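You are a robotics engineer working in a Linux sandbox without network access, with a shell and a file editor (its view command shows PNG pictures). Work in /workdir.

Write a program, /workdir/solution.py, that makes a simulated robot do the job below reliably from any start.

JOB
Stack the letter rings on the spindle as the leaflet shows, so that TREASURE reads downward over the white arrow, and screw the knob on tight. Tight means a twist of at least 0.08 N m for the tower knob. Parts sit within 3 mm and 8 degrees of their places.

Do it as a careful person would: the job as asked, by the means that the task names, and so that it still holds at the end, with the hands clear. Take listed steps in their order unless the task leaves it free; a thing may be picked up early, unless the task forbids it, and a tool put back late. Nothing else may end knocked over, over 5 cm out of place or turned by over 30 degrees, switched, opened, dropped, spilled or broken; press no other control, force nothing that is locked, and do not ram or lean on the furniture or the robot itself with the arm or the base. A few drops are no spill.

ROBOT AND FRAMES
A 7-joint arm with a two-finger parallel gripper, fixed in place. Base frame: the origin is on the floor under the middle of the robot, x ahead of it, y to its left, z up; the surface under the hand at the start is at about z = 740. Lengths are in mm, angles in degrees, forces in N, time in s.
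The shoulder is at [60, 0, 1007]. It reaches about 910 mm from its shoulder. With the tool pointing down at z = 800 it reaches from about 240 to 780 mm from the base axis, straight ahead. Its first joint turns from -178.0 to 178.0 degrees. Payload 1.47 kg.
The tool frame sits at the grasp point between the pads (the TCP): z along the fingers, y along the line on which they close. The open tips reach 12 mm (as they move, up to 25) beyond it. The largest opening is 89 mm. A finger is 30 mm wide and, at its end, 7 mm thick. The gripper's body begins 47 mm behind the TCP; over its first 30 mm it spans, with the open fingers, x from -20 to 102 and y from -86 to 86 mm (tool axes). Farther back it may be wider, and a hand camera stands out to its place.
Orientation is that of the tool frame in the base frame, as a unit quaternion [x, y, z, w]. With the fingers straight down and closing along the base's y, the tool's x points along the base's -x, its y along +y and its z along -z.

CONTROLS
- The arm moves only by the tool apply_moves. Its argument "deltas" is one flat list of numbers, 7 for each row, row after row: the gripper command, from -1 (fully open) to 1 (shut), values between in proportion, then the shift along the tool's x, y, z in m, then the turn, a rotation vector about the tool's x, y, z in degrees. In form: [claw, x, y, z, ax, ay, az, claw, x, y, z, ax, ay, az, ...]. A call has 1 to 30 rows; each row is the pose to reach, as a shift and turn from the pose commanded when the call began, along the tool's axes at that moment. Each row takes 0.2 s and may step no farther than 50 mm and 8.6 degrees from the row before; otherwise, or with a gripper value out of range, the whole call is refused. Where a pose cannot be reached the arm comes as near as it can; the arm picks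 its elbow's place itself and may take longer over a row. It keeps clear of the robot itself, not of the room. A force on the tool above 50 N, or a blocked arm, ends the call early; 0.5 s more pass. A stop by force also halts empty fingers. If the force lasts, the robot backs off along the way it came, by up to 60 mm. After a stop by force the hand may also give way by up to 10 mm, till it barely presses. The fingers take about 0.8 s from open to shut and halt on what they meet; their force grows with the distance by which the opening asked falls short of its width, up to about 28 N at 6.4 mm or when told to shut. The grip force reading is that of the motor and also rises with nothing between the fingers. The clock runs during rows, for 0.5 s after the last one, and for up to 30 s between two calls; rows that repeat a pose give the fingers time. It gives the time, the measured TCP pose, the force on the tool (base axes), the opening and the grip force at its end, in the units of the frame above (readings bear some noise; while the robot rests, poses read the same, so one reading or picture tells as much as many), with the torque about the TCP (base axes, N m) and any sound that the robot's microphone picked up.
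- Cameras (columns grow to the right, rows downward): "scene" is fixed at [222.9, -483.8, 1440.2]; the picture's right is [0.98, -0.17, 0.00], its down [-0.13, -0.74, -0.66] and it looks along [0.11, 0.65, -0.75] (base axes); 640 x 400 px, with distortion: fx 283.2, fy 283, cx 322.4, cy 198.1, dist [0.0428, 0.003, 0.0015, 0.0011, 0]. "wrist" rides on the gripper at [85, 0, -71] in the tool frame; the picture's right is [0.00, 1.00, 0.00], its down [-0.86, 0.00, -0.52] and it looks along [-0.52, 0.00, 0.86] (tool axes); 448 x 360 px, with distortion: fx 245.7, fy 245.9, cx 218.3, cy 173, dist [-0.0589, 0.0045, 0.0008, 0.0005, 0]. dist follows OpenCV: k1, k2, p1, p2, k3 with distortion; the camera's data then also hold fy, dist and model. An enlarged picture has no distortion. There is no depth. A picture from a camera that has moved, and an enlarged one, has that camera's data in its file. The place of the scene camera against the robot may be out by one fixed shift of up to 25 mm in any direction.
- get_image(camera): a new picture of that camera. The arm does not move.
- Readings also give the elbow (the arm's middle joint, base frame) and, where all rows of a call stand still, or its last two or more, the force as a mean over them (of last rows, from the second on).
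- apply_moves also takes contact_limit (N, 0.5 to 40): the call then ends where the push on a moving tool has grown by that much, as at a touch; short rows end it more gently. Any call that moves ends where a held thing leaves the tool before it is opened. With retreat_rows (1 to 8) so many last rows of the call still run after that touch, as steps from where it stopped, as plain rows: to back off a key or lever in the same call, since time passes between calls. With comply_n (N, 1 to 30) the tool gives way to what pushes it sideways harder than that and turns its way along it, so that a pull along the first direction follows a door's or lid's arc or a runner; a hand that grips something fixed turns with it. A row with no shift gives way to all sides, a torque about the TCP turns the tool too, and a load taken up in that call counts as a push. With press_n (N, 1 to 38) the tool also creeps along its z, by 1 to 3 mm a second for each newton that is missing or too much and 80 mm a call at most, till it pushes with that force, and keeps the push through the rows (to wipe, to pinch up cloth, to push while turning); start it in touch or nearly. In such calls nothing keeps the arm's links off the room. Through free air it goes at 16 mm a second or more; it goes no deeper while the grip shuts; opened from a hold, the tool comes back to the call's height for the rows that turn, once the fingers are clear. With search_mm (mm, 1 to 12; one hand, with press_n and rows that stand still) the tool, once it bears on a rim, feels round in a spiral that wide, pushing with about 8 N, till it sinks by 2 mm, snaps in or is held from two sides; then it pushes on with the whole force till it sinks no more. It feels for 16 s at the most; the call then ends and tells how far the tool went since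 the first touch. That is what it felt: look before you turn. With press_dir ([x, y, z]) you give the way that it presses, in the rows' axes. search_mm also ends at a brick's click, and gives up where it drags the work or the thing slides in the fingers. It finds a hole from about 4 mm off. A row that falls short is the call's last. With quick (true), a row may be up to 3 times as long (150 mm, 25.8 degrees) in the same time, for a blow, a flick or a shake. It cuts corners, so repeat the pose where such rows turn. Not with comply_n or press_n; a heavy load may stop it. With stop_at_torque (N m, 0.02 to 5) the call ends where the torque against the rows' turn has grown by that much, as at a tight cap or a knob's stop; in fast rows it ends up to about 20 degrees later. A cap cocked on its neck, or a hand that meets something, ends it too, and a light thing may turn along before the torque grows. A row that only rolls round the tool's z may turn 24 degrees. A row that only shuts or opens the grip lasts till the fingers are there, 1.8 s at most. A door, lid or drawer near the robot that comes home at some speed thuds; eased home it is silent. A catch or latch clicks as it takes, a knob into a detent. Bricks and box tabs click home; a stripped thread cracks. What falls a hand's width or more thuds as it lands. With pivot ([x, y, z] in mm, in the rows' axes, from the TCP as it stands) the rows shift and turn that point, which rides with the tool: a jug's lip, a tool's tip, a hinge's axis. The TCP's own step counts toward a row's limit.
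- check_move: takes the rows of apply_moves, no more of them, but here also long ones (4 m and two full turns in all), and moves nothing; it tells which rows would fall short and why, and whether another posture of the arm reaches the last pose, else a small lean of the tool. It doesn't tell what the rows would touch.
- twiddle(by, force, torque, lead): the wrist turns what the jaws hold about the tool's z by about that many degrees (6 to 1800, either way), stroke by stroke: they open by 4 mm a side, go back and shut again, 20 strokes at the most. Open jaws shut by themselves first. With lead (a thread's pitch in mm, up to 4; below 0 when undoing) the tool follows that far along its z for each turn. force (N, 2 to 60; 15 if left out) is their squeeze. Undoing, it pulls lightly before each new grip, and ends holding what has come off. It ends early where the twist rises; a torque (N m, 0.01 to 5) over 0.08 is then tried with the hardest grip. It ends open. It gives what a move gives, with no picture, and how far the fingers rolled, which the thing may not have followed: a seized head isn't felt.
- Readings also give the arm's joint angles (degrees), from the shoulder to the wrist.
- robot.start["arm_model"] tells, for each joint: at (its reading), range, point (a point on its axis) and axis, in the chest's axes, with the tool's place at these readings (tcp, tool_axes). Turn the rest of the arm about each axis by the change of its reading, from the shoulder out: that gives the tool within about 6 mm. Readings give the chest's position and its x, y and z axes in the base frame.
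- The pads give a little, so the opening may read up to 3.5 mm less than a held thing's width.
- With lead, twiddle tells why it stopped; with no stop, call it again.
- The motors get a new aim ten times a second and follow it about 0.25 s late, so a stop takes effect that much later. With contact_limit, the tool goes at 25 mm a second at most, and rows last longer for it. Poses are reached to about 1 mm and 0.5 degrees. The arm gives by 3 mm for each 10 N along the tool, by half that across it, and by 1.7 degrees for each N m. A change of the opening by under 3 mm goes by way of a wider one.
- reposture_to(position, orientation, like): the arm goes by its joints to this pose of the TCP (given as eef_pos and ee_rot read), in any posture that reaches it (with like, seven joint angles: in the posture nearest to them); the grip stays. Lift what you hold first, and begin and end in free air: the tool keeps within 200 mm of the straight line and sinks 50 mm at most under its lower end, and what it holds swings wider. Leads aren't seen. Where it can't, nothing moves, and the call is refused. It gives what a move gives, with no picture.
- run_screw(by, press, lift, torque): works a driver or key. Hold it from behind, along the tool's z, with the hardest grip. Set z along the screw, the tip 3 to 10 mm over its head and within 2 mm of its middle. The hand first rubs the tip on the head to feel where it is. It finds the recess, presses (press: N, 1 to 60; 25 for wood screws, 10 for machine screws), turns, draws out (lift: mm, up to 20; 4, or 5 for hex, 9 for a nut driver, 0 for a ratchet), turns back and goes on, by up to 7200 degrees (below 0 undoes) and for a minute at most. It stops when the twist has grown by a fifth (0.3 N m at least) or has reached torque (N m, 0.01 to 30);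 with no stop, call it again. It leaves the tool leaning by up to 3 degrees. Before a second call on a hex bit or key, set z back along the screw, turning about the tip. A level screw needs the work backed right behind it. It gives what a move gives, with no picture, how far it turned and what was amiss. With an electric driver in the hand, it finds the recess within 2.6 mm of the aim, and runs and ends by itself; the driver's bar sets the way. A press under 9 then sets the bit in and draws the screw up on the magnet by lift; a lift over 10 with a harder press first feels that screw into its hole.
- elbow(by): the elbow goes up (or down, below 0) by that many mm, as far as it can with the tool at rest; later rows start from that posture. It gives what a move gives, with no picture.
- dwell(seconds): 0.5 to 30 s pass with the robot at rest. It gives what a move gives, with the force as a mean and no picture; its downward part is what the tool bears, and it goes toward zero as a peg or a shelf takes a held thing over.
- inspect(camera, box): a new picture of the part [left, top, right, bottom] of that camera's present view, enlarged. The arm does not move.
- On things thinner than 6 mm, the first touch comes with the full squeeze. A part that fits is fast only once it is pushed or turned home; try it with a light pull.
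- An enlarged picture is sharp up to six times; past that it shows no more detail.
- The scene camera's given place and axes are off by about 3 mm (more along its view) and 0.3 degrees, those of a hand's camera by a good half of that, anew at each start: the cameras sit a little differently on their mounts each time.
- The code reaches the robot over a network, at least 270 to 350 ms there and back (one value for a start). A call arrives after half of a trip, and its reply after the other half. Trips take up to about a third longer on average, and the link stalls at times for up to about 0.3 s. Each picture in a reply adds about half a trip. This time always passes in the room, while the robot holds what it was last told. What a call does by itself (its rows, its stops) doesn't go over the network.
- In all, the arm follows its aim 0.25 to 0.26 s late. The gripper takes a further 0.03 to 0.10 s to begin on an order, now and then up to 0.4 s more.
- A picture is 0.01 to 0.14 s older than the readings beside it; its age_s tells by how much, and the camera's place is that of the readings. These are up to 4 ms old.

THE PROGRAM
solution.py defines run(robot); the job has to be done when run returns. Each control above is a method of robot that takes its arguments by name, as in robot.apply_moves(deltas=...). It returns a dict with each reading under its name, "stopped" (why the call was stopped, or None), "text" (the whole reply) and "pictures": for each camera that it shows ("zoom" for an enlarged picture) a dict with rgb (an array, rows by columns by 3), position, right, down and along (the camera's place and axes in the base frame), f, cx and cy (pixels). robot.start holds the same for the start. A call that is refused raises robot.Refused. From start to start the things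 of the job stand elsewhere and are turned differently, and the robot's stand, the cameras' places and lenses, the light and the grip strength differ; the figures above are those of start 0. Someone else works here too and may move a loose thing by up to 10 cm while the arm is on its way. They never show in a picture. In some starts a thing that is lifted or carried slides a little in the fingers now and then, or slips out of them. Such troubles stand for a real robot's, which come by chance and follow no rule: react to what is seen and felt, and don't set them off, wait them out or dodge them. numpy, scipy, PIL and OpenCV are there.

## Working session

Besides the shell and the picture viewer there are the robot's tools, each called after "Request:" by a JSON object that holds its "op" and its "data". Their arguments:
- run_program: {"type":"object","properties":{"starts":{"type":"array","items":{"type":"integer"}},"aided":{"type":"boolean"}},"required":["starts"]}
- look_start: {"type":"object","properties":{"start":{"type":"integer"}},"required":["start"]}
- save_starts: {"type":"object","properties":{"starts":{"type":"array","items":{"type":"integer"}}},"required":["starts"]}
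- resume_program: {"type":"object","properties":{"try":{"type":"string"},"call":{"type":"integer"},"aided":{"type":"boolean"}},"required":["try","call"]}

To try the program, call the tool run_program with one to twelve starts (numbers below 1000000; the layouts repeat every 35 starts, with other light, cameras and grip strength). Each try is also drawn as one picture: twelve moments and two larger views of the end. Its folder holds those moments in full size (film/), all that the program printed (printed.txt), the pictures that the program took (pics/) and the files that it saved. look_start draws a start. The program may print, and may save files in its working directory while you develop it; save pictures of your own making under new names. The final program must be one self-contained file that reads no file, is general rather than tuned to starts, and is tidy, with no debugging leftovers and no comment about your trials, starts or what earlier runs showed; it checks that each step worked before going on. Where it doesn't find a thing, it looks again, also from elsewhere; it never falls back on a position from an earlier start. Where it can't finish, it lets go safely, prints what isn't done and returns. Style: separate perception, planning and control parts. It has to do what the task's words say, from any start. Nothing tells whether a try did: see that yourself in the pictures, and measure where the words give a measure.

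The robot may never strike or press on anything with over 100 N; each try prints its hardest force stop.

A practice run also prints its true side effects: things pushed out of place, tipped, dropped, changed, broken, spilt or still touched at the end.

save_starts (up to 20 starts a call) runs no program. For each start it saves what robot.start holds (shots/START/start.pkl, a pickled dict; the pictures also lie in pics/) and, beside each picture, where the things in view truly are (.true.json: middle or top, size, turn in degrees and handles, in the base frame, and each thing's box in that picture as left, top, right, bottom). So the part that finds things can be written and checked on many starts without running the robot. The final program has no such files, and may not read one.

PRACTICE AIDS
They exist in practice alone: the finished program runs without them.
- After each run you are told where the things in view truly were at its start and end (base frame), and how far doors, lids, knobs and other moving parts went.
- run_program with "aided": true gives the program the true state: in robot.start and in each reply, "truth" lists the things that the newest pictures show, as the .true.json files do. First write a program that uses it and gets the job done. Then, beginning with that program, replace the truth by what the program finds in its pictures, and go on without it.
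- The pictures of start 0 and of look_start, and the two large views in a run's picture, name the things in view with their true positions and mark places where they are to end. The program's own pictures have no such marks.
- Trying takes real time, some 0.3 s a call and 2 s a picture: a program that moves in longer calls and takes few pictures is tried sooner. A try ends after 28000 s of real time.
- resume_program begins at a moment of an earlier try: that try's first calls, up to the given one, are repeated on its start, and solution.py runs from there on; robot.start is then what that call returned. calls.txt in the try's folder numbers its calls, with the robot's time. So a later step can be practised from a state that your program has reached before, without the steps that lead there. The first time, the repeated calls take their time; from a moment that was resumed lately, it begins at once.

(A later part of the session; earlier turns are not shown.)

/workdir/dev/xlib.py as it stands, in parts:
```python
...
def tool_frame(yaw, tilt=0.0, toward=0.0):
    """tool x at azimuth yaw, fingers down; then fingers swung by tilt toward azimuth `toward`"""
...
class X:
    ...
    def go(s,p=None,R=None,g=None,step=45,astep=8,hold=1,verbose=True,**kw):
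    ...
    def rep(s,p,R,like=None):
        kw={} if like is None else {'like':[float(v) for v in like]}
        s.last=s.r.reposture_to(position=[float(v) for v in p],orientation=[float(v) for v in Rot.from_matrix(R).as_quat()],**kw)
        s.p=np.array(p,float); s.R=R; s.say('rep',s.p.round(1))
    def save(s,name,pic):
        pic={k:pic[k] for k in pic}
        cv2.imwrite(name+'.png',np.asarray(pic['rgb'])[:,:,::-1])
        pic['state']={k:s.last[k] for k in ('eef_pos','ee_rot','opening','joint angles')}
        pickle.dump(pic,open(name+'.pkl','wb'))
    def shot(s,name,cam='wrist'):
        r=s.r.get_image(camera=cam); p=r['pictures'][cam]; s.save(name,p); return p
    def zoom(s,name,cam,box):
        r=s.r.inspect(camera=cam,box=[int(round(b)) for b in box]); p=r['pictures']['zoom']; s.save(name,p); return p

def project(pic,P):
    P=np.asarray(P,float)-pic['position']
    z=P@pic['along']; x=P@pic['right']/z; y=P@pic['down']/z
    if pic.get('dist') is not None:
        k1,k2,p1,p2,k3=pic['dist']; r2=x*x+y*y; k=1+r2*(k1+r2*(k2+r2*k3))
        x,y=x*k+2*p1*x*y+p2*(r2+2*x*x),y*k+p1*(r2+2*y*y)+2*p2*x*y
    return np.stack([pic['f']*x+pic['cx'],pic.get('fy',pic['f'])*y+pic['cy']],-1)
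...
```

View /workdir/pics/t.png

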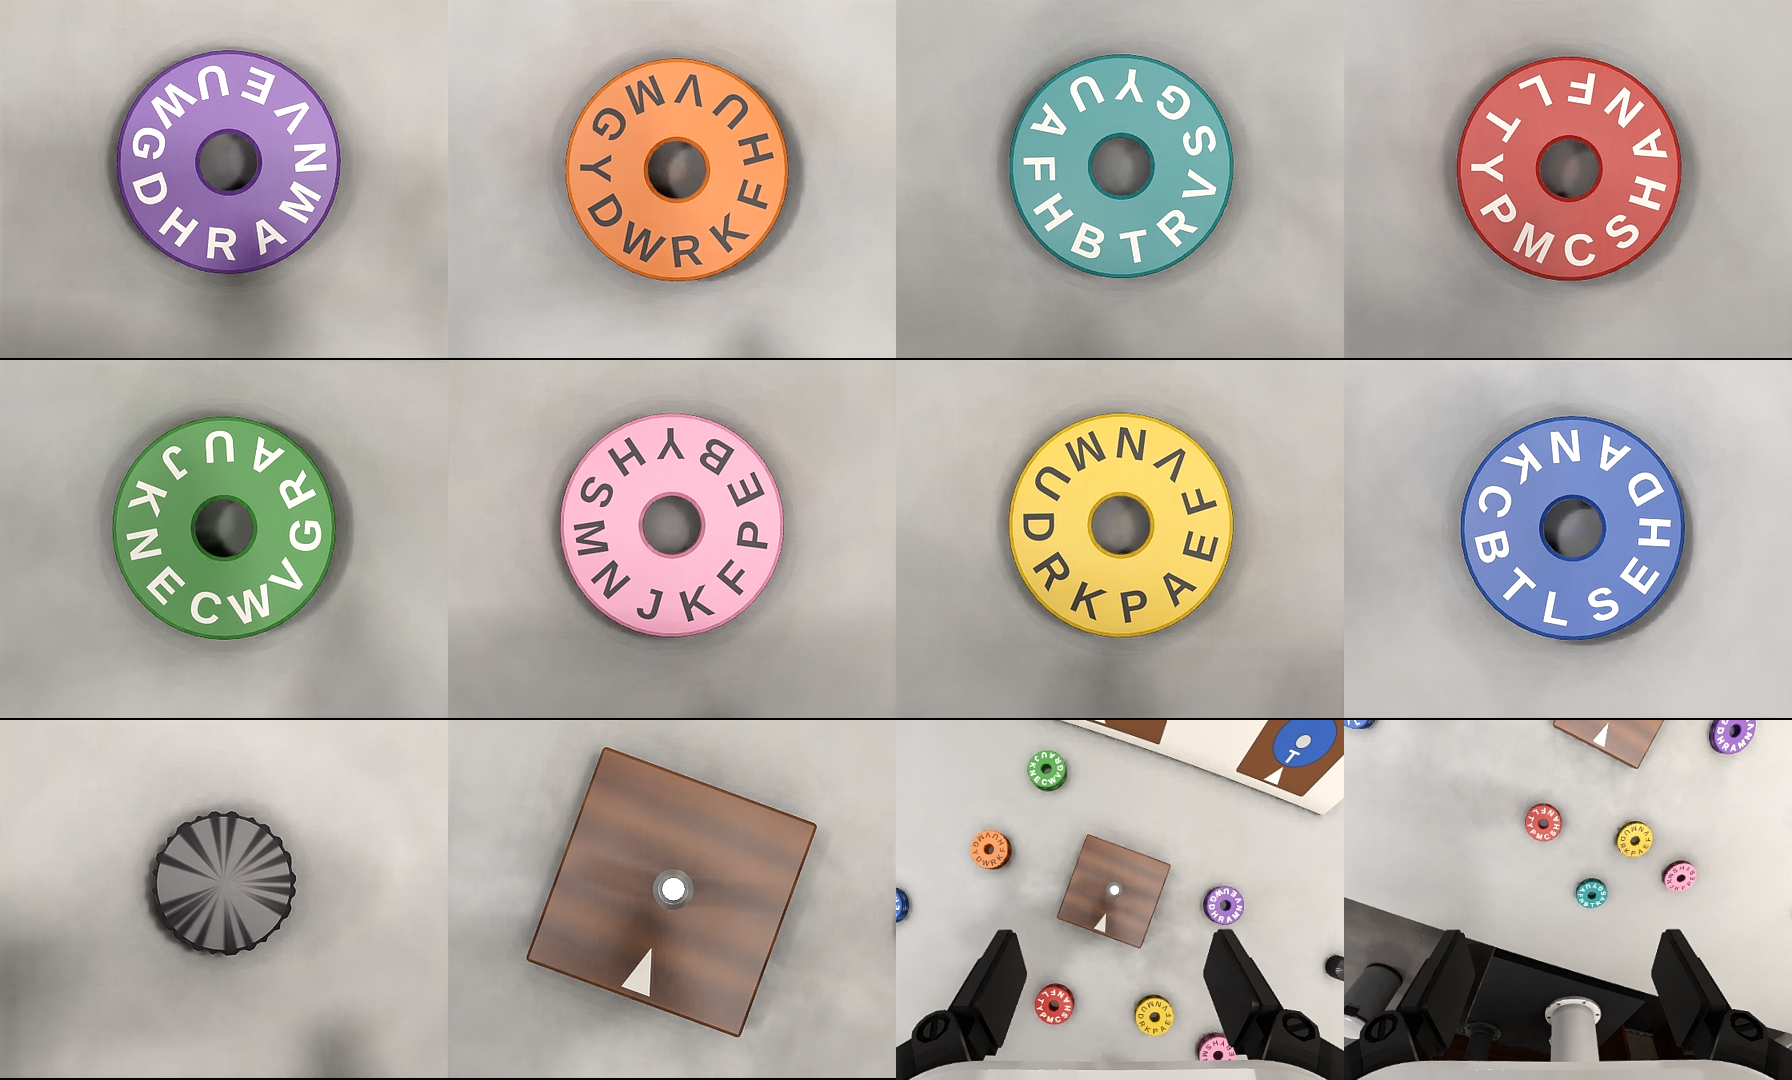

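View /workdir/runs/004_start0/film.png

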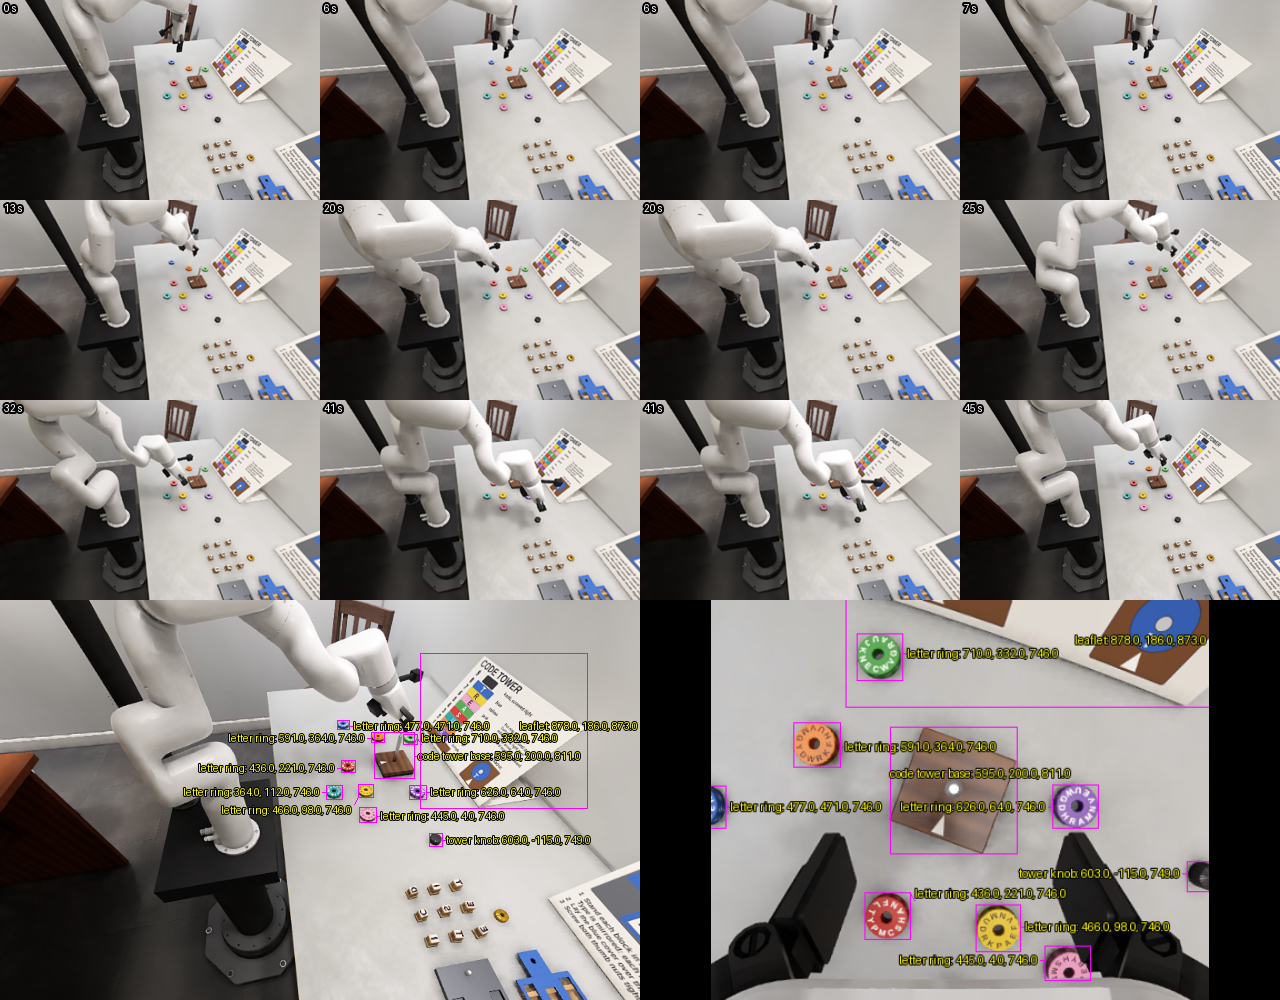

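View /workdir/runs/004_start0/leaf.png

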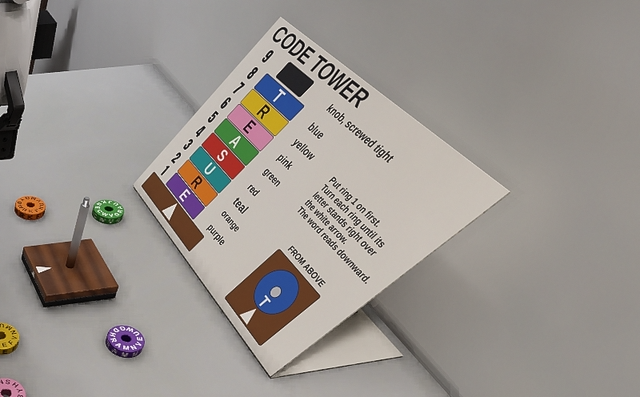

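```bash
cd /workdir; cat dev/xlib.py > solution.py; cat >> solution.py <<'E'
def run(robot):
    x=X(robot)
    x.rep([450,200,1000],tool_frame(180-20),[27,0,0,100,0,80,-140])
    # side views of spindle
    x.rep([450,200,1000],tool_frame(130),[27,0,0,100,0,80,-100])
    def side(name,c,yaw,dist,elev,h):
        R=tool_frame(yaw,(90-elev)-31.2,yaw+180)
        al=R@np.array([-0.518,0,0.8554])
        P=np.array(c,float)-al*dist-R@np.array([85,0,-71.])
        x.go(P,R)
        pic=x.shot('r'+name)
        u=project(pic,c)
        x.zoom('z'+name,'wrist',[u[0]-h*1.24,u[1]-h,u[0]+h*1.24,u[1]+h])
    side('sp1',[595,200,870],130,200,35,30)
    side('sp2',[595,200,815],130,260,35,85)
    side('sp3',[595,200,870],130,200,20,30)
    x.go([450,100,1000],tool_frame(100))
    side('ring',[626,64,746],90,230,35,30)
    side('knob',[603,-115,749],90,230,35,30)
    x.go([450,100,1050],tool_frame(0))
    s=x.shot('s0','scene')
    c=s['position']; 
    P=np.array([420,-80,1000.])
    a=np.degrees(np.arctan2(P[1]-c[1],P[0]-c[0]))
    for k,(yaw,g) in enumerate(((a-90,-1),(a,-1),(a,-0.08),(a,1),(a+90,-0.08))):
        # make tool z perpendicular to the line of sight
        R=tool_frame(yaw,35,a+180)
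        x.go(P,R,g=g,hold=6)
        u=project(s,P-R[:,2]*90)
        x.zoom(f'g{k}','scene',[u[0]-120,u[1]-75,u[0]+120,u[1]+75])
        x.shot(f'gw{k}')
E
```

```text
(no output)
```

Request:
{"op": "run_program", "data": {"starts": [0], "aided": true}}

```text
start 0: the program ran to its end; ended at 46 s after 35 calls; force stops 0; side effects: none; picture: runs/005_start0/film.png
truly, at the start (base frame, mm): letter ring middle [626.0, 64.0, 746.0], turned 75.0 degrees; letter ring middle [591.0, 364.0, 746.0], turned -49.0 degrees; letter ring middle [364.0, 112.0, 746.0], turned 136.0 degrees; letter ring middle [436.0, 221.0, 746.0], turned -20.0 degrees; letter ring middle [710.0, 332.0, 746.0], turned 87.0 degrees; letter ring middle [445.0, 4.0, 746.0], turned 26.0 degrees; letter ring middle [466.0, 98.0, 746.0], turned -133.0 degrees; letter ring middle [477.0, 471.0, 746.0], turned -86.0 degrees; tower knob middle [603.0, -115.0, 749.0], turned 5.0 degrees; code tower base middle [595.0, 200.0, 811.0], turned -90.0 degrees
truly, at the end (base frame, mm): letter ring middle [626.0, 64.0, 746.0], turned 75.0 degrees; letter ring middle [591.0, 364.0, 746.0], turned -49.0 degrees; letter ring middle [364.0, 112.0, 746.0], turned 136.0 degrees; letter ring middle [436.0, 221.0, 746.0], turned -20.0 degrees; letter ring middle [710.0, 332.0, 746.0], turned 87.0 degrees; letter ring middle [445.0, 4.0, 746.0], turned 26.0 degrees; letter ring middle [466.0, 98.0, 746.0], turned -133.0 degrees; letter ring middle [477.0, 471.0, 746.0], turned -86.0 degrees; tower knob middle [603.0, -115.0, 749.0], turned 5.0 degrees; type block middle [480.0, -249.0, 756.0], turned -86.0 degrees; type block middle [536.0, -249.0, 756.0], turned -90.0 degrees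; type block middle [480.0, -302.0, 756.0], turned -86.0 degrees; type block middle [592.0, -249.0, 756.0], turned -88.0 degrees; type block middle [536.0, -302.0, 756.0], turned -89.0 degrees; type block middle [592.0, -302.0, 756.0], turned -98.0 degrees; type block middle [480.0, -355.0, 756.0], turned -93.0 degrees
 1000.5] rerr [ 0.23 -0.04  0.08] F [-1.4, -0.6, 1.2] M [0.02, 0.0, -0.02] op 88.9 0.0 q [31.0, -7.3, -3.7, 119.4, -0.4, 67.7, -132.6]
rep [ 450.  200. 1000.] t 2.9 pos [450.0, 200.2, 999.6] rerr [ 0.    0.   -0.05] F [0.2, 0.1, 0.1] M [0.0, 0.0, 0.0] op 88.9 0.0 q [29.1, -7.1, -1.8, 119.4, -0.3, 67.7, -102.5]
cmd [558.1 244.  954.1] t 4.5 pos [558.3, 243.8, 953.6] rerr [-0.07  0.17  0.18] F [-0.6, 0.3, 0.3] M [0.01, 0.01, -0.01] op 88.9 0.0 q [33.3, 15.0, 1.6, 103.0, -27.2, 62.6, -82.5]
cmd [526.5 281.6 933.5] t 7.0 pos [525.9, 281.7, 934.1] rerr [0.04 0.12 0.21] F [-0.3, -0.6, -0.5] M [0.0, 0.02, 0.01] op 88.9 0.2 q [36.7, 15.7, 3.7, 104.9, -28.1, 62.6, -76.2]
cmd [545.4 259.1 936.3] t 9.5 pos [545.7, 259.4, 936.7] rerr [0.02 0.   0.08] F [0.2, -0.2, 0.5] M [-0.03, 0.01, -0.03] op 88.9 0.0 q [41.1, 17.9, 1.2, 105.1, -43.6, 66.3, -66.3]
cmd [ 450.  100. 1000.] t 12.9 pos [449.6, 100.3, 1000.1] rerr [ 0.16  0.01 -0.18] F [-0.2, 1.0, -0.2] M [0.01, 0.02, -0.01] op 88.9 0.0 q [25.7, -14.3, -10.4, 126.2, -2.6, 67.9, -83.1]
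cmd [626.  146.  847.3] t 15.2 pos [626.3, 146.0, 846.9] rerr [-0.11 -0.11 -0.14] F [0.4, -0.1, 0.0] M [-0.01, 0.02, 0.01] op 88.9 0.1 q [31.7, 36.7, -12.1, 87.5, -16.3, 66.3, -60.6]
cmd [603.  -33.  850.3] t 18.5 pos [603.5, -34.1, 850.0] rerr [-0.11  0.05 -0.18] F [0.3, -0.6, -0.3] M [0.03, 0.01, 0.01] op 88.9 0.0 q [19.7, 24.5, -17.0, 107.9, -21.4, 52.4, -71.9]
cmd [ 450.  100. 1050.] t 22.9 pos [450.5, 99.2, 1049.6] rerr [ 0.11 -0.    0.  ] F [0.3, -0.7, 0.8] M [0.01, 0.01, -0.02] op 88.9 0.1 q [30.4, -15.4, -14.1, 118.8, -3.7, 76.2, 17.6]
cmd [ 420.  -80. 1000.] t 26.7 pos [420.2, -79.7, 1000.2] rerr [0.14 0.03 0.07] F [-0.6, 0.5, 0.1] M [0.02, 0.0, 0.0] op 88.9 0.2 q [19.4, -8.3, -12.7, 122.8, -30.4, 86.9, 40.7]
cmd [ 420.  -80. 1000.] t 32.1 pos [419.7, -79.9, 999.5] rerr [ 0.03  0.01 -0.04] F [0.1, -0.5, 0.5] M [0.04, -0.02, 0.0] op 88.9 0.2 q [22.9, -8.3, -15.9, 122.8, -30.8, 87.1, -48.6]
cmd [ 420.  -80. 1000.] t 35.7 pos [419.7, -79.9, 999.5] rerr [ 0.03  0.01 -0.04] F [-0.4, 0.4, -0.8] M [0.05, 0.0, 0.01] op 47.8 0.0 q [22.9, -8.3, -15.9, 122.8, -30.8, 87.1, -48.6]
cmd [ 420.  -80. 1000.] t 39.4 pos [419.7, -79.9, 999.5] rerr [ 0.03  0.01 -0.04] F [0.1, 0.2, 0.6] M [-0.02, -0.02, 0.0] op 0.1 22.5 q [22.9, -8.3, -15.9, 122.8, -30.8, 87.1, -48.6]
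cmd [ 420.  -80. 1000.] t 44.8 pos [419.3, -79.9, 1000.0] rerr [-0.03 -0.08 -0.02] F [-0.1, 0.1, 0.6] M [0.03, -0.02, -0.02] op 47.8 0.1 q [26.7, -8.7, -19.4, 123.0, -31.3, 87.4, -138.2]
```

```bash
cd /workdir; cat > dev/mont.py <<'E'
import sys
from PIL import Image, ImageDraw
# usage: mont.py cols scale files...
cols=int(sys.argv[1]); sc=float(sys.argv[2]); fs=sys.argv[3:]
ims=[Image.open(f).convert('RGB') for f in fs]
ims=[i.resize((int(i.width*sc),int(i.height*sc)),Image.LANCZOS) for i in ims]
w=max(i.width for i in ims); h=max(i.height for i in ims)
W=Image.new('RGB',(w*cols,h*((len(ims)+cols-1)//cols)))
for k,i in enumerate(ims):
    ImageDraw.Draw(i).text((2,2),'/'.join(fs[k].split('/')[-3:]).replace('/pics','').replace('runs/',''),fill=(255,0,255))
    W.paste(i,((k%cols)*w,(k//cols)*h))
W.save('/workdir/pics/t.png')
E
cd runs/005_start0; python3 ../../dev/mont.py 3 1.3 zsp1.png zsp2.png zsp3.png zring.png zknob.png gw2.png; cp /workdir/pics/t.png /workdir/pics/t1.png;  python3 ../../dev/mont.py 3 1 g0.png g1.png g2.png g3.png g4.png gw3.png
```

```text
(no output)
```

View /workdir/pics/t1.png

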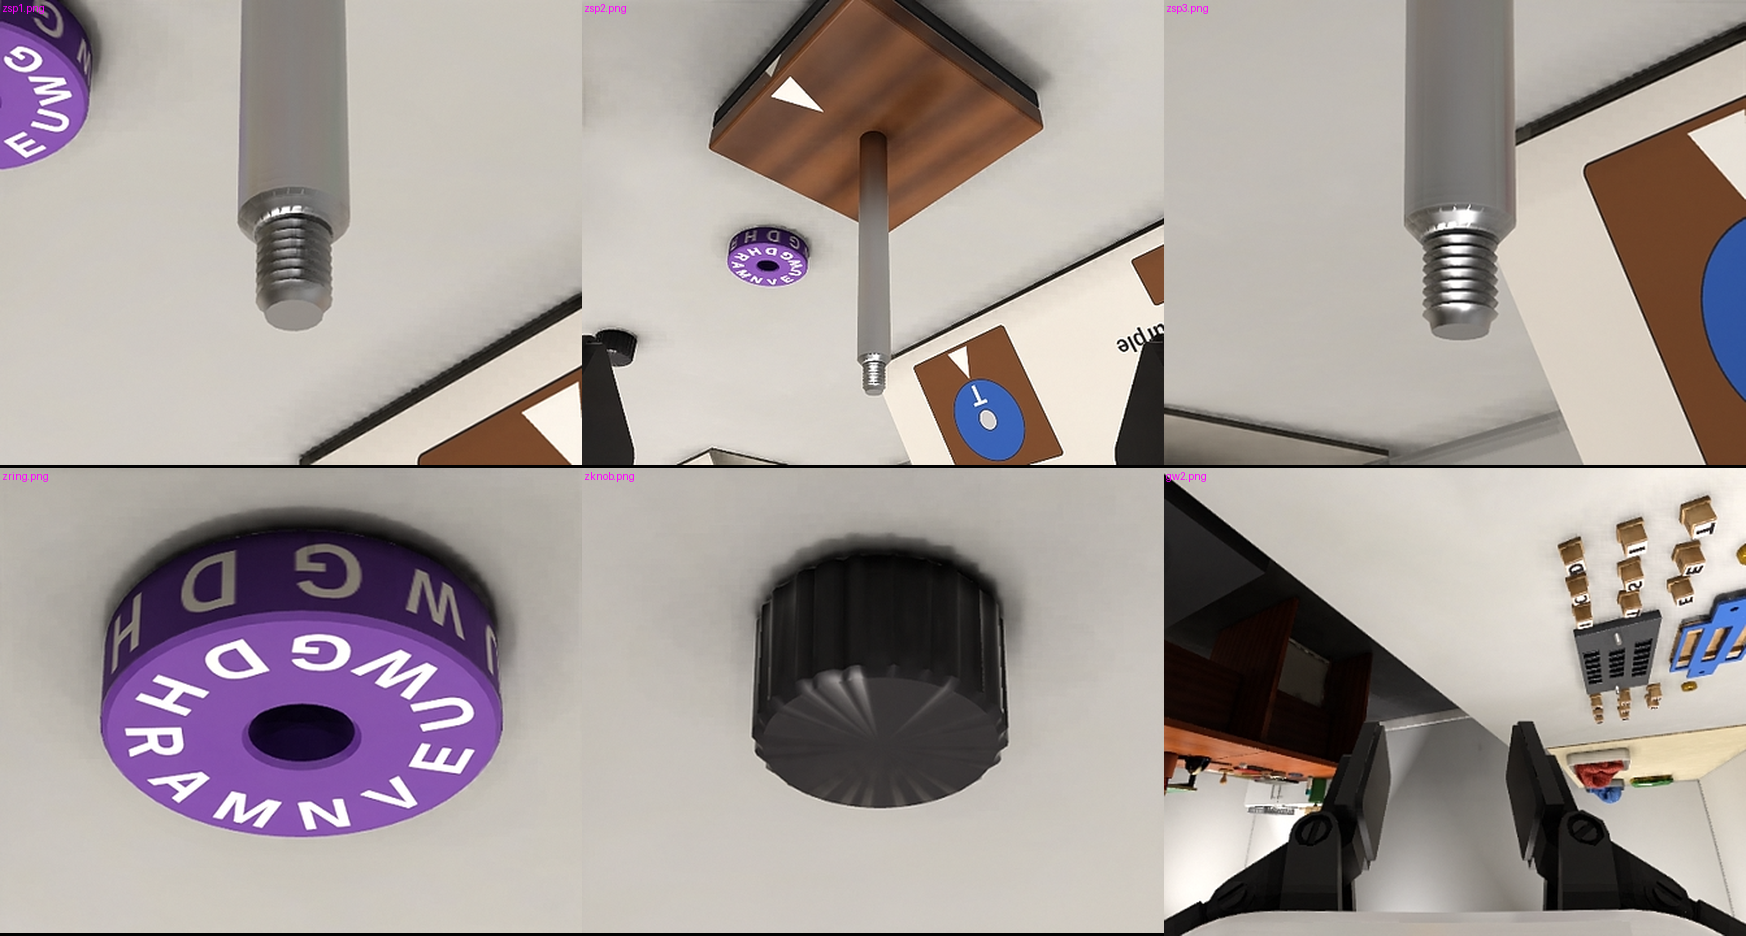

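View /workdir/pics/t.png

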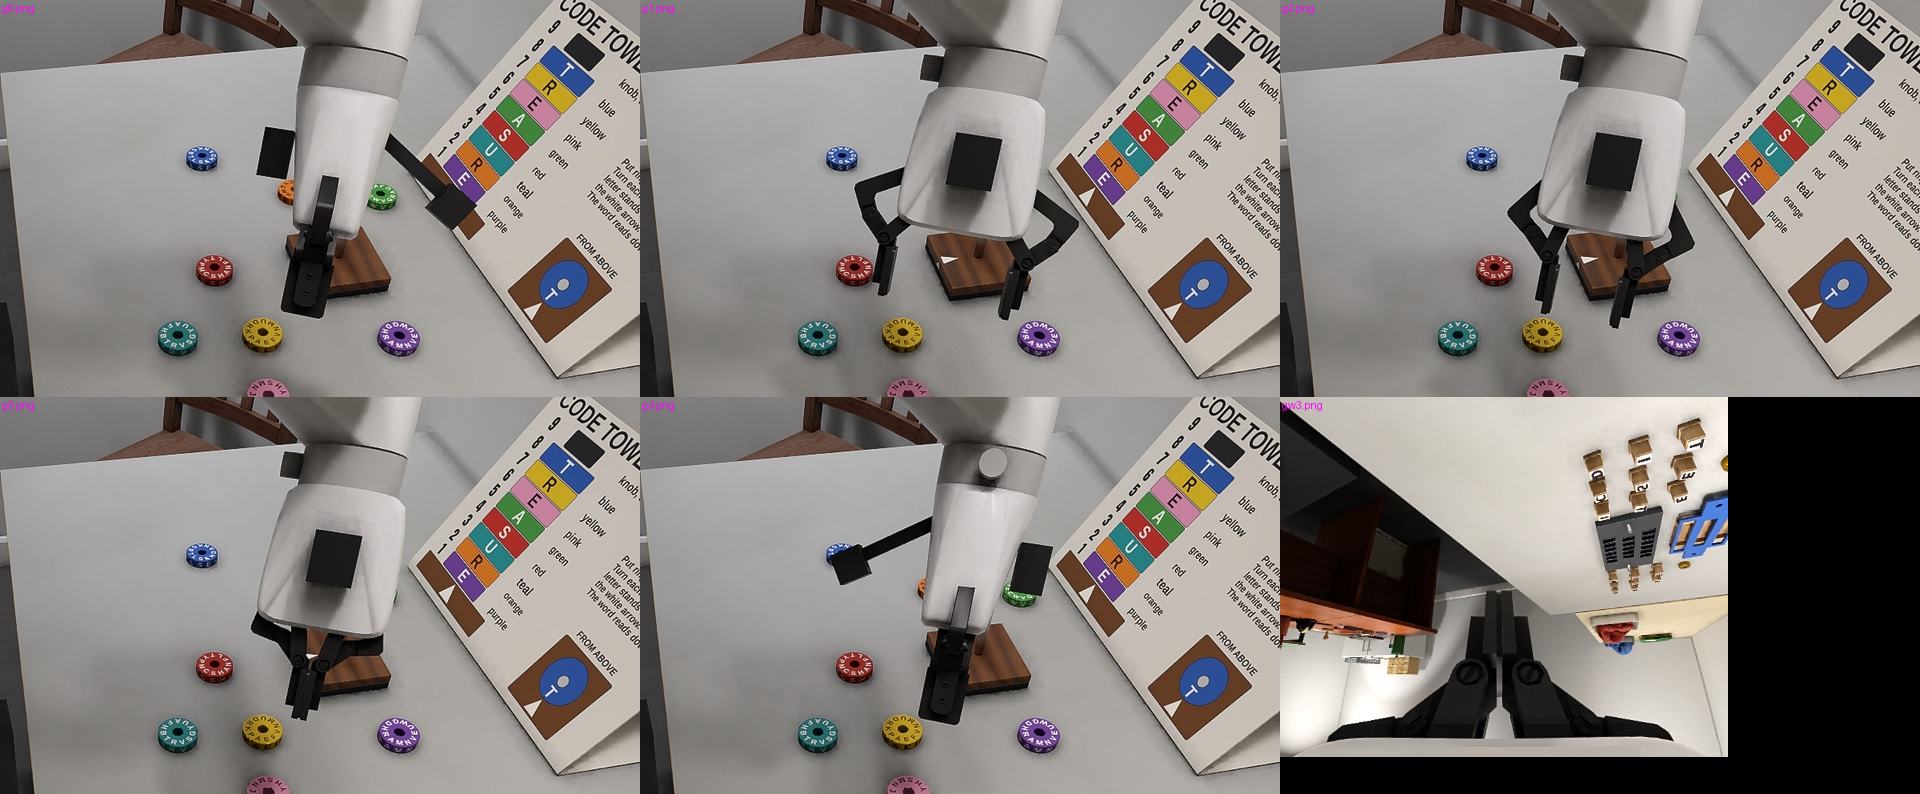

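```bash
cd /workdir; cat > dev/meas1.py <<'E'
import sys; sys.path.insert(0,'dev')
from xlib import *
def ortho(pic,O,U,V,ur,vr,s=4):
    u=np.arange(ur[0],ur[1],1/s); v=np.arange(vr[0],vr[1],1/s)
    P=O+u[None,:,None]*U+v[:,None,None]*V
    q=project(pic,P).astype(np.float32)
    im=cv2.remap(pic['rgb'],q[...,0],q[...,1],cv2.INTER_CUBIC)[:,:,::-1].copy()
    for a in range(int(np.ceil(ur[0]/10))*10,ur[1],10):
        x=int((a-ur[0])*s); im[:,x]=im[:,x]*0.6+np.array([0,100,0]); cv2.putText(im,str(a),(x-8,10),0,0.3,(0,0,255))
    for a in range(int(np.ceil(vr[0]/10))*10,vr[1],10):
        x=int((a-vr[0])*s); im[x]=im[x]*0.6+np.array([0,100,0]); cv2.putText(im,str(a),(0,x),0,0.3,(0,0,255))
    return im
if __name__=='__main__':
    out=[]
    for n,ax,ur in (('g4',0,(-70,120)),('g2',1,(-90,90))):
        pic=pickle.load(open(f'runs/005_start0/{n}.pkl','rb'))
        R=Rot.from_quat(pic['state']['ee_rot']).as_matrix(); p=np.array(pic['state']['eef_pos'])
        out.append(ortho(pic,p,R[:,ax],R[:,2],ur,(-190,50)))
    pic=pickle.load(open(f'runs/005_start0/zsp2.pkl','rb'))
    out.append(ortho(pic,np.array([595,200,0]),pic['right'],np.array([0,0,-1]),(-30,30),(-890,-730),6))
    cv2.imwrite('pics/t.png',np.hstack(out))
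E
python3 dev/meas1.py
```

```text
(no output)
```

View /workdir/pics/t.png

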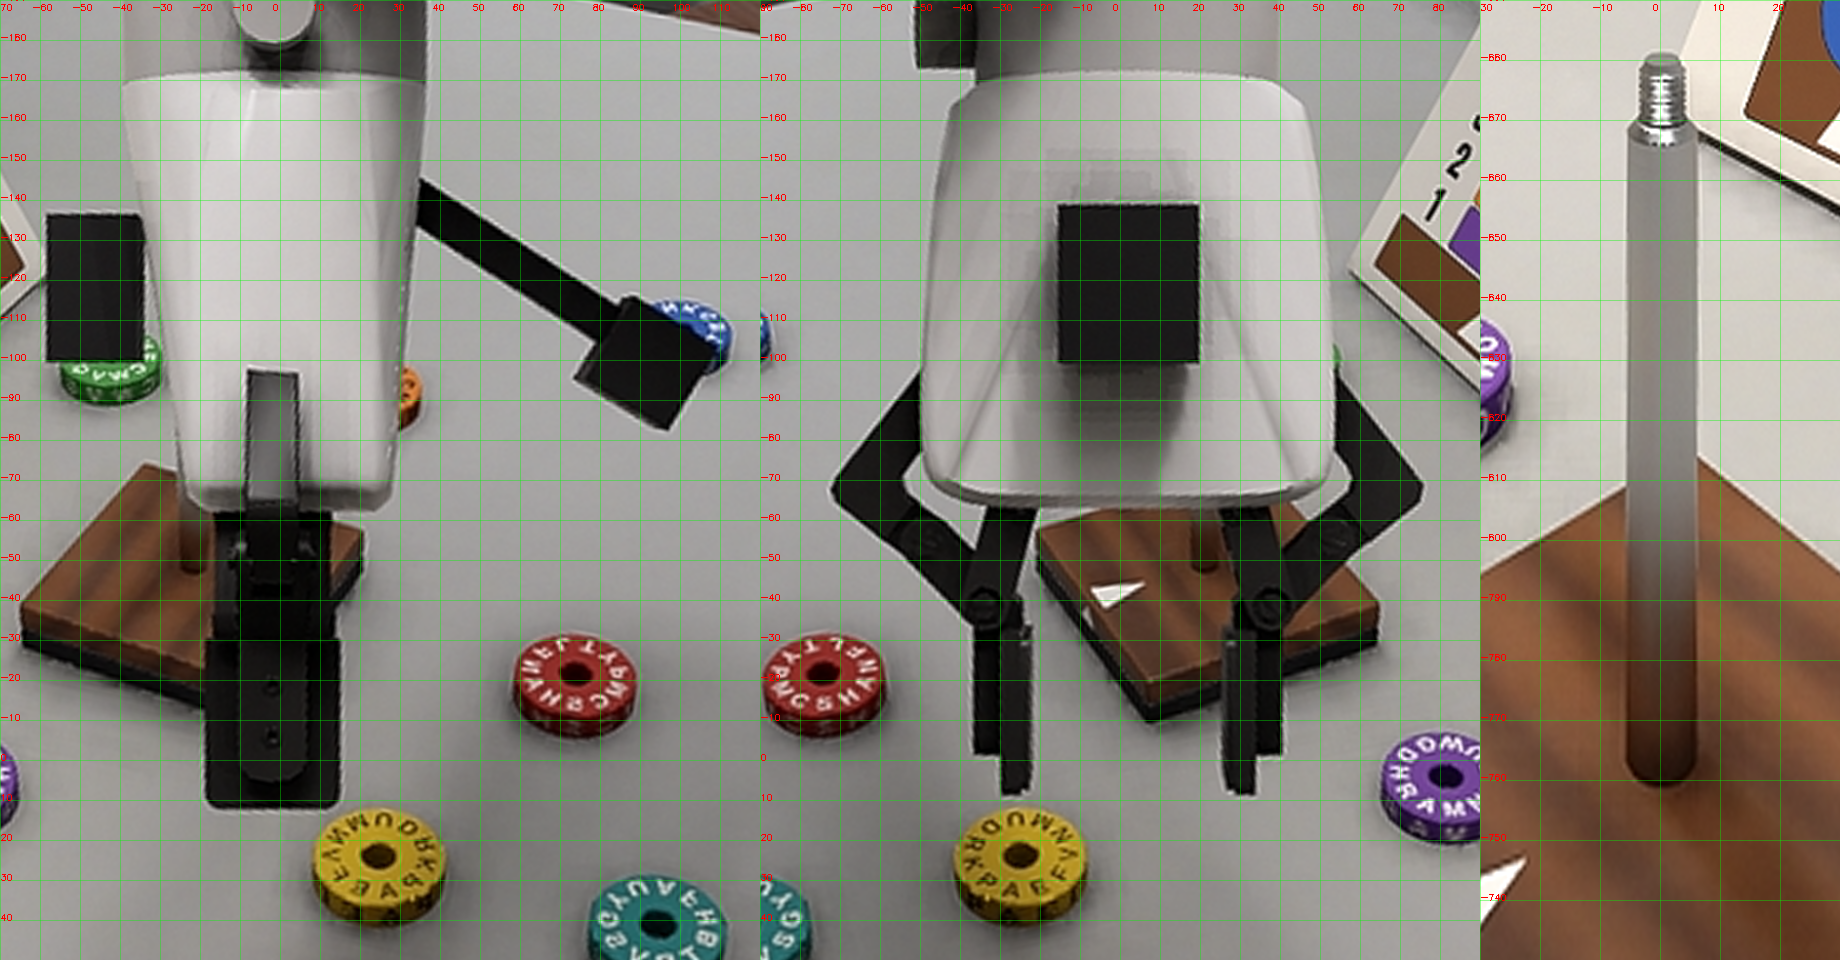

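```bash
cd /workdir; cat dev/xlib.py > solution.py; cat >> solution.py <<'E'
def G(w): return 1-2*w/88.9
def wrap(a): return (a+180)%360-180
def run(robot):
    x=X(robot)
    x.rep([450,200,1000],tool_frame(24),[27,0,0,100,0,80,0])
    S=np.array([595,200.])
    rings=[(626,64,75),(591,364,-49),(364,112,136),(436,221,-20),(710,332,87),(445,4,26),(466,98,-133),(477,471,-86)]
    def turn(p,y0,y1,**kw):
        n=int(abs(y1-y0)//150)+1; p0=x.p.copy()
        for i in range(n): x.go(p0+(np.array(p)-p0)*(i+1)/n,tool_frame(y0+(y1-y0)*(i+1)/n),**kw)
    cur=24
    for i,(a,b,yaw) in enumerate(rings):
        d=wrap(-90-yaw)
        az=np.degrees(np.arctan2(b,a-60))
        y0=(az+20)/2-d/2; y1=y0+d
        if i==4:
            d=d if d>0 else d+360; y0=-63; y1=y0+d
        print('--- ring',i,y0,y1)
        turn([a,b,930],cur,y0,g=G(68))
        x.go([a,b,765])
        x.go(g=1,hold=3)
        x.go([a,b,930])
        x.shot(f'h{i}')
        turn([*S,930],y0,y1); cur=y1
        e=np.array(x.last['eef_pos'])-x.p
        x.go([*(S-e[:2]),912])
        x.shot(f'a{i}')
        z=max(882-47+3,764+13*i+25-1.5)
        x.go([*x.p[:2],z],step=5,contact_limit=8)
        x.go(g=G(62),hold=2); print(x.last['text'])
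        x.go([*x.p[:2],930])
        r=robot.get_image(camera='wrist'); x.save(f'b{i}',r['pictures']['wrist'])
        print([(t['centre'],t['yaw']) for t in r['truth'] if np.hypot(t['centre'][0]-S[0],t['centre'][1]-S[1])<60])
    a,b=603,-115
    turn([a,b,930],cur,60,g=G(50))
    x.go([a,b,769]); x.go(g=1,hold=3); x.go([a,b,940]); x.shot('hk')
    x.go([*S,940]); e=np.array(x.last['eef_pos'])-x.p
    x.go([*(S-e[:2]),912])
    x.go([*x.p[:2],895],step=2,contact_limit=4)
    x.shot('ak')
E
```

```text
(no output)
```

Request:
{"op": "run_program", "data": {"starts": [0], "aided": true}}

```text
start 0: the program ran to its end; ended at 192 s after 108 calls; force stops 0; side effects: wj tower knob is still touched; picture: runs/006_start0/film.png
truly, at the start (base frame, mm): letter ring middle [626.0, 64.0, 746.0], turned 75.0 degrees; letter ring middle [591.0, 364.0, 746.0], turned -49.0 degrees; letter ring middle [364.0, 112.0, 746.0], turned 136.0 degrees; letter ring middle [436.0, 221.0, 746.0], turned -20.0 degrees; letter ring middle [710.0, 332.0, 746.0], turned 87.0 degrees; letter ring middle [445.0, 4.0, 746.0], turned 26.0 degrees; letter ring middle [466.0, 98.0, 746.0], turned -133.0 degrees; letter ring middle [477.0, 471.0, 746.0], turned -86.0 degrees; tower knob middle [603.0, -115.0, 749.0], turned 5.0 degrees; code tower base middle [595.0, 200.0, 811.0], turned -90.0 degrees
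truly, at the end (base frame, mm): letter ring middle [595.0, 200.0, 772.0], turned -80.0 degrees; letter ring middle [595.0, 200.0, 785.0], turned -94.0 degrees; letter ring middle [595.0, 200.0, 798.0], turned -80.0 degrees; letter ring middle [595.0, 200.0, 811.0], turned -86.0 degrees; letter ring middle [706.0, 329.0, 746.0], turned 85.0 degrees; letter ring middle [595.0, 200.0, 824.0], turned -94.0 degrees; letter ring middle [595.0, 200.0, 837.0], turned -94.0 degrees; letter ring middle [595.0, 200.0, 850.0], turned -90.0 degrees; tower knob middle [595.0, 200.0, 889.0], turned 6.0 degrees; code tower base middle [595.0, 200.0, 811.0], turned -90.0 degrees; leaflet middle [878.0, 186.0, 873.0], turned -89.0 degrees
 -3.2, 55.8, -9.5]
cmd [594.7 200.1 878.5] t 174.5 pos [595.1, 200.2, 878.6] rerr [ 0.17 -0.19 -0.08] F [-0.2, -0.7, 1.0] M [0.0, 0.01, -0.02] op 62.2 0.1 q [14.6, 24.3, 6.8, 100.0, -3.2, 55.8, -9.5]
t: 174.5
eef_pos: [595.1, 200.2, 878.6]
ee_rot: [0.961, 0.277, 0.002, -0.001]
contact_force: [-0.2, -0.7, 1.0]
mean force: [0.07, -0.17, -0.11]
moment: [0.0, 0.01, -0.02]
opening: 62.2
finger_force: 0.1
joint angles: [14.6, 24.3, 6.8, 100.0, -3.2, 55.8, -9.5]
elbow: [220.8, 46.0, 1254.8]
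joints allow a turn about the tool's z of: [220.0, -200.0]
chest position: [0.0, -0.1, 1007.1]
chest axes: [[1.0, 0.0, 0.0], [0.0, 1.0, 0.0], [0.0, 0.0, 1.0]]
cmd [594.7 200.1 930. ] t 175.9 pos [594.9, 200.1, 930.0] rerr [ 0.17 -0.19 -0.08] F [0.0, -0.3, -0.2] M [0.0, -0.01, 0.02] op 62.2 0.1 q [14.4, 21.1, 7.1, 95.8, -2.7, 63.1, -9.8]
[([595.0, 200.0, 772.0], -80.0), ([595.0, 200.0, 785.0], -94.0), ([595.0, 200.0, 798.0], -80.0), ([595.0, 200.0, 811.0], -86.0), ([595.0, 200.0, 824.0], -94.0), ([595.0, 200.0, 837.0], -94.0), ([595.0, 200.0, 850.0], -90.0), ([595.0, 200.0, 811.0], -90.0)]
cmd [ 603. -115.  930.] t 179.1 pos [603.2, -115.2, 927.4] rerr [ 0.43 -0.28  0.1 ] F [0.1, 0.2, 0.1] M [0.04, 0.02, 0.0] op 49.9 0.0 q [-11.9, 18.1, -0.3, 100.4, 0.6, 61.4, -72.5]
cmd [ 603. -115.  769.] t 181.0 pos [601.3, -115.0, 768.0] rerr [ 0.47 -0.13  0.  ] F [0.0, 0.3, -0.2] M [0.0, -0.03, 0.01] op 49.9 0.0 q [-10.0, 31.7, -2.3, 108.6, 2.5, 39.6, -73.9]
cmd [ 603. -115.  769.] t 183.0 pos [601.9, -115.0, 767.8] rerr [ 0.37 -0.18  0.1 ] F [0.5, 0.3, -0.5] M [0.0, 0.0, 0.01] op 29.4 28.3 q [-10.0, 31.8, -2.2, 108.5, 2.5, 39.6, -73.9]
cmd [ 603. -115.  940.] t 184.8 pos [602.8, -115.1, 938.5] rerr [ 0.43 -0.28  0.1 ] F [0.2, 0.5, 0.8] M [-0.01, -0.02, -0.02] op 29.4 27.4 q [-10.1, 17.4, -2.3, 99.5, 1.2, 62.9, -72.9]
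cmd [595. 200. 940.] t 187.9 pos [595.3, 200.4, 939.4] rerr [ 0.37 -0.18  0.1 ] F [0.2, 0.5, -1.9] M [-0.01, 0.0, 0.01] op 29.4 28.0 q [12.5, 20.7, 9.3, 95.0, -3.3, 64.3, -37.4]
cmd [594.7 199.6 912. ] t 189.3 pos [594.8, 199.5, 911.5] rerr [ 0.37 -0.18  0.1 ] F [0.2, 0.4, 0.4] M [0.01, -0.01, 0.0] op 29.4 27.8 q [12.5, 22.0, 9.2, 97.8, -3.6, 60.2, -37.3]
STOP stopped in row 4: the force on the tool changed by as much as was asked; the commanded pose now lies on the row's line, as far along as the tool got
cmd [594.6 199.1 907.5] t 191.0 pos [594.6, 199.1, 907.5] rerr [0. 0. 0.] F [-0.7, -0.2, 0.0] M [0.0, 0.04, 0.05] op 29.4 28.0 q [12.4, 22.1, 9.2, 98.3, -3.7, 59.5, -37.3]
```

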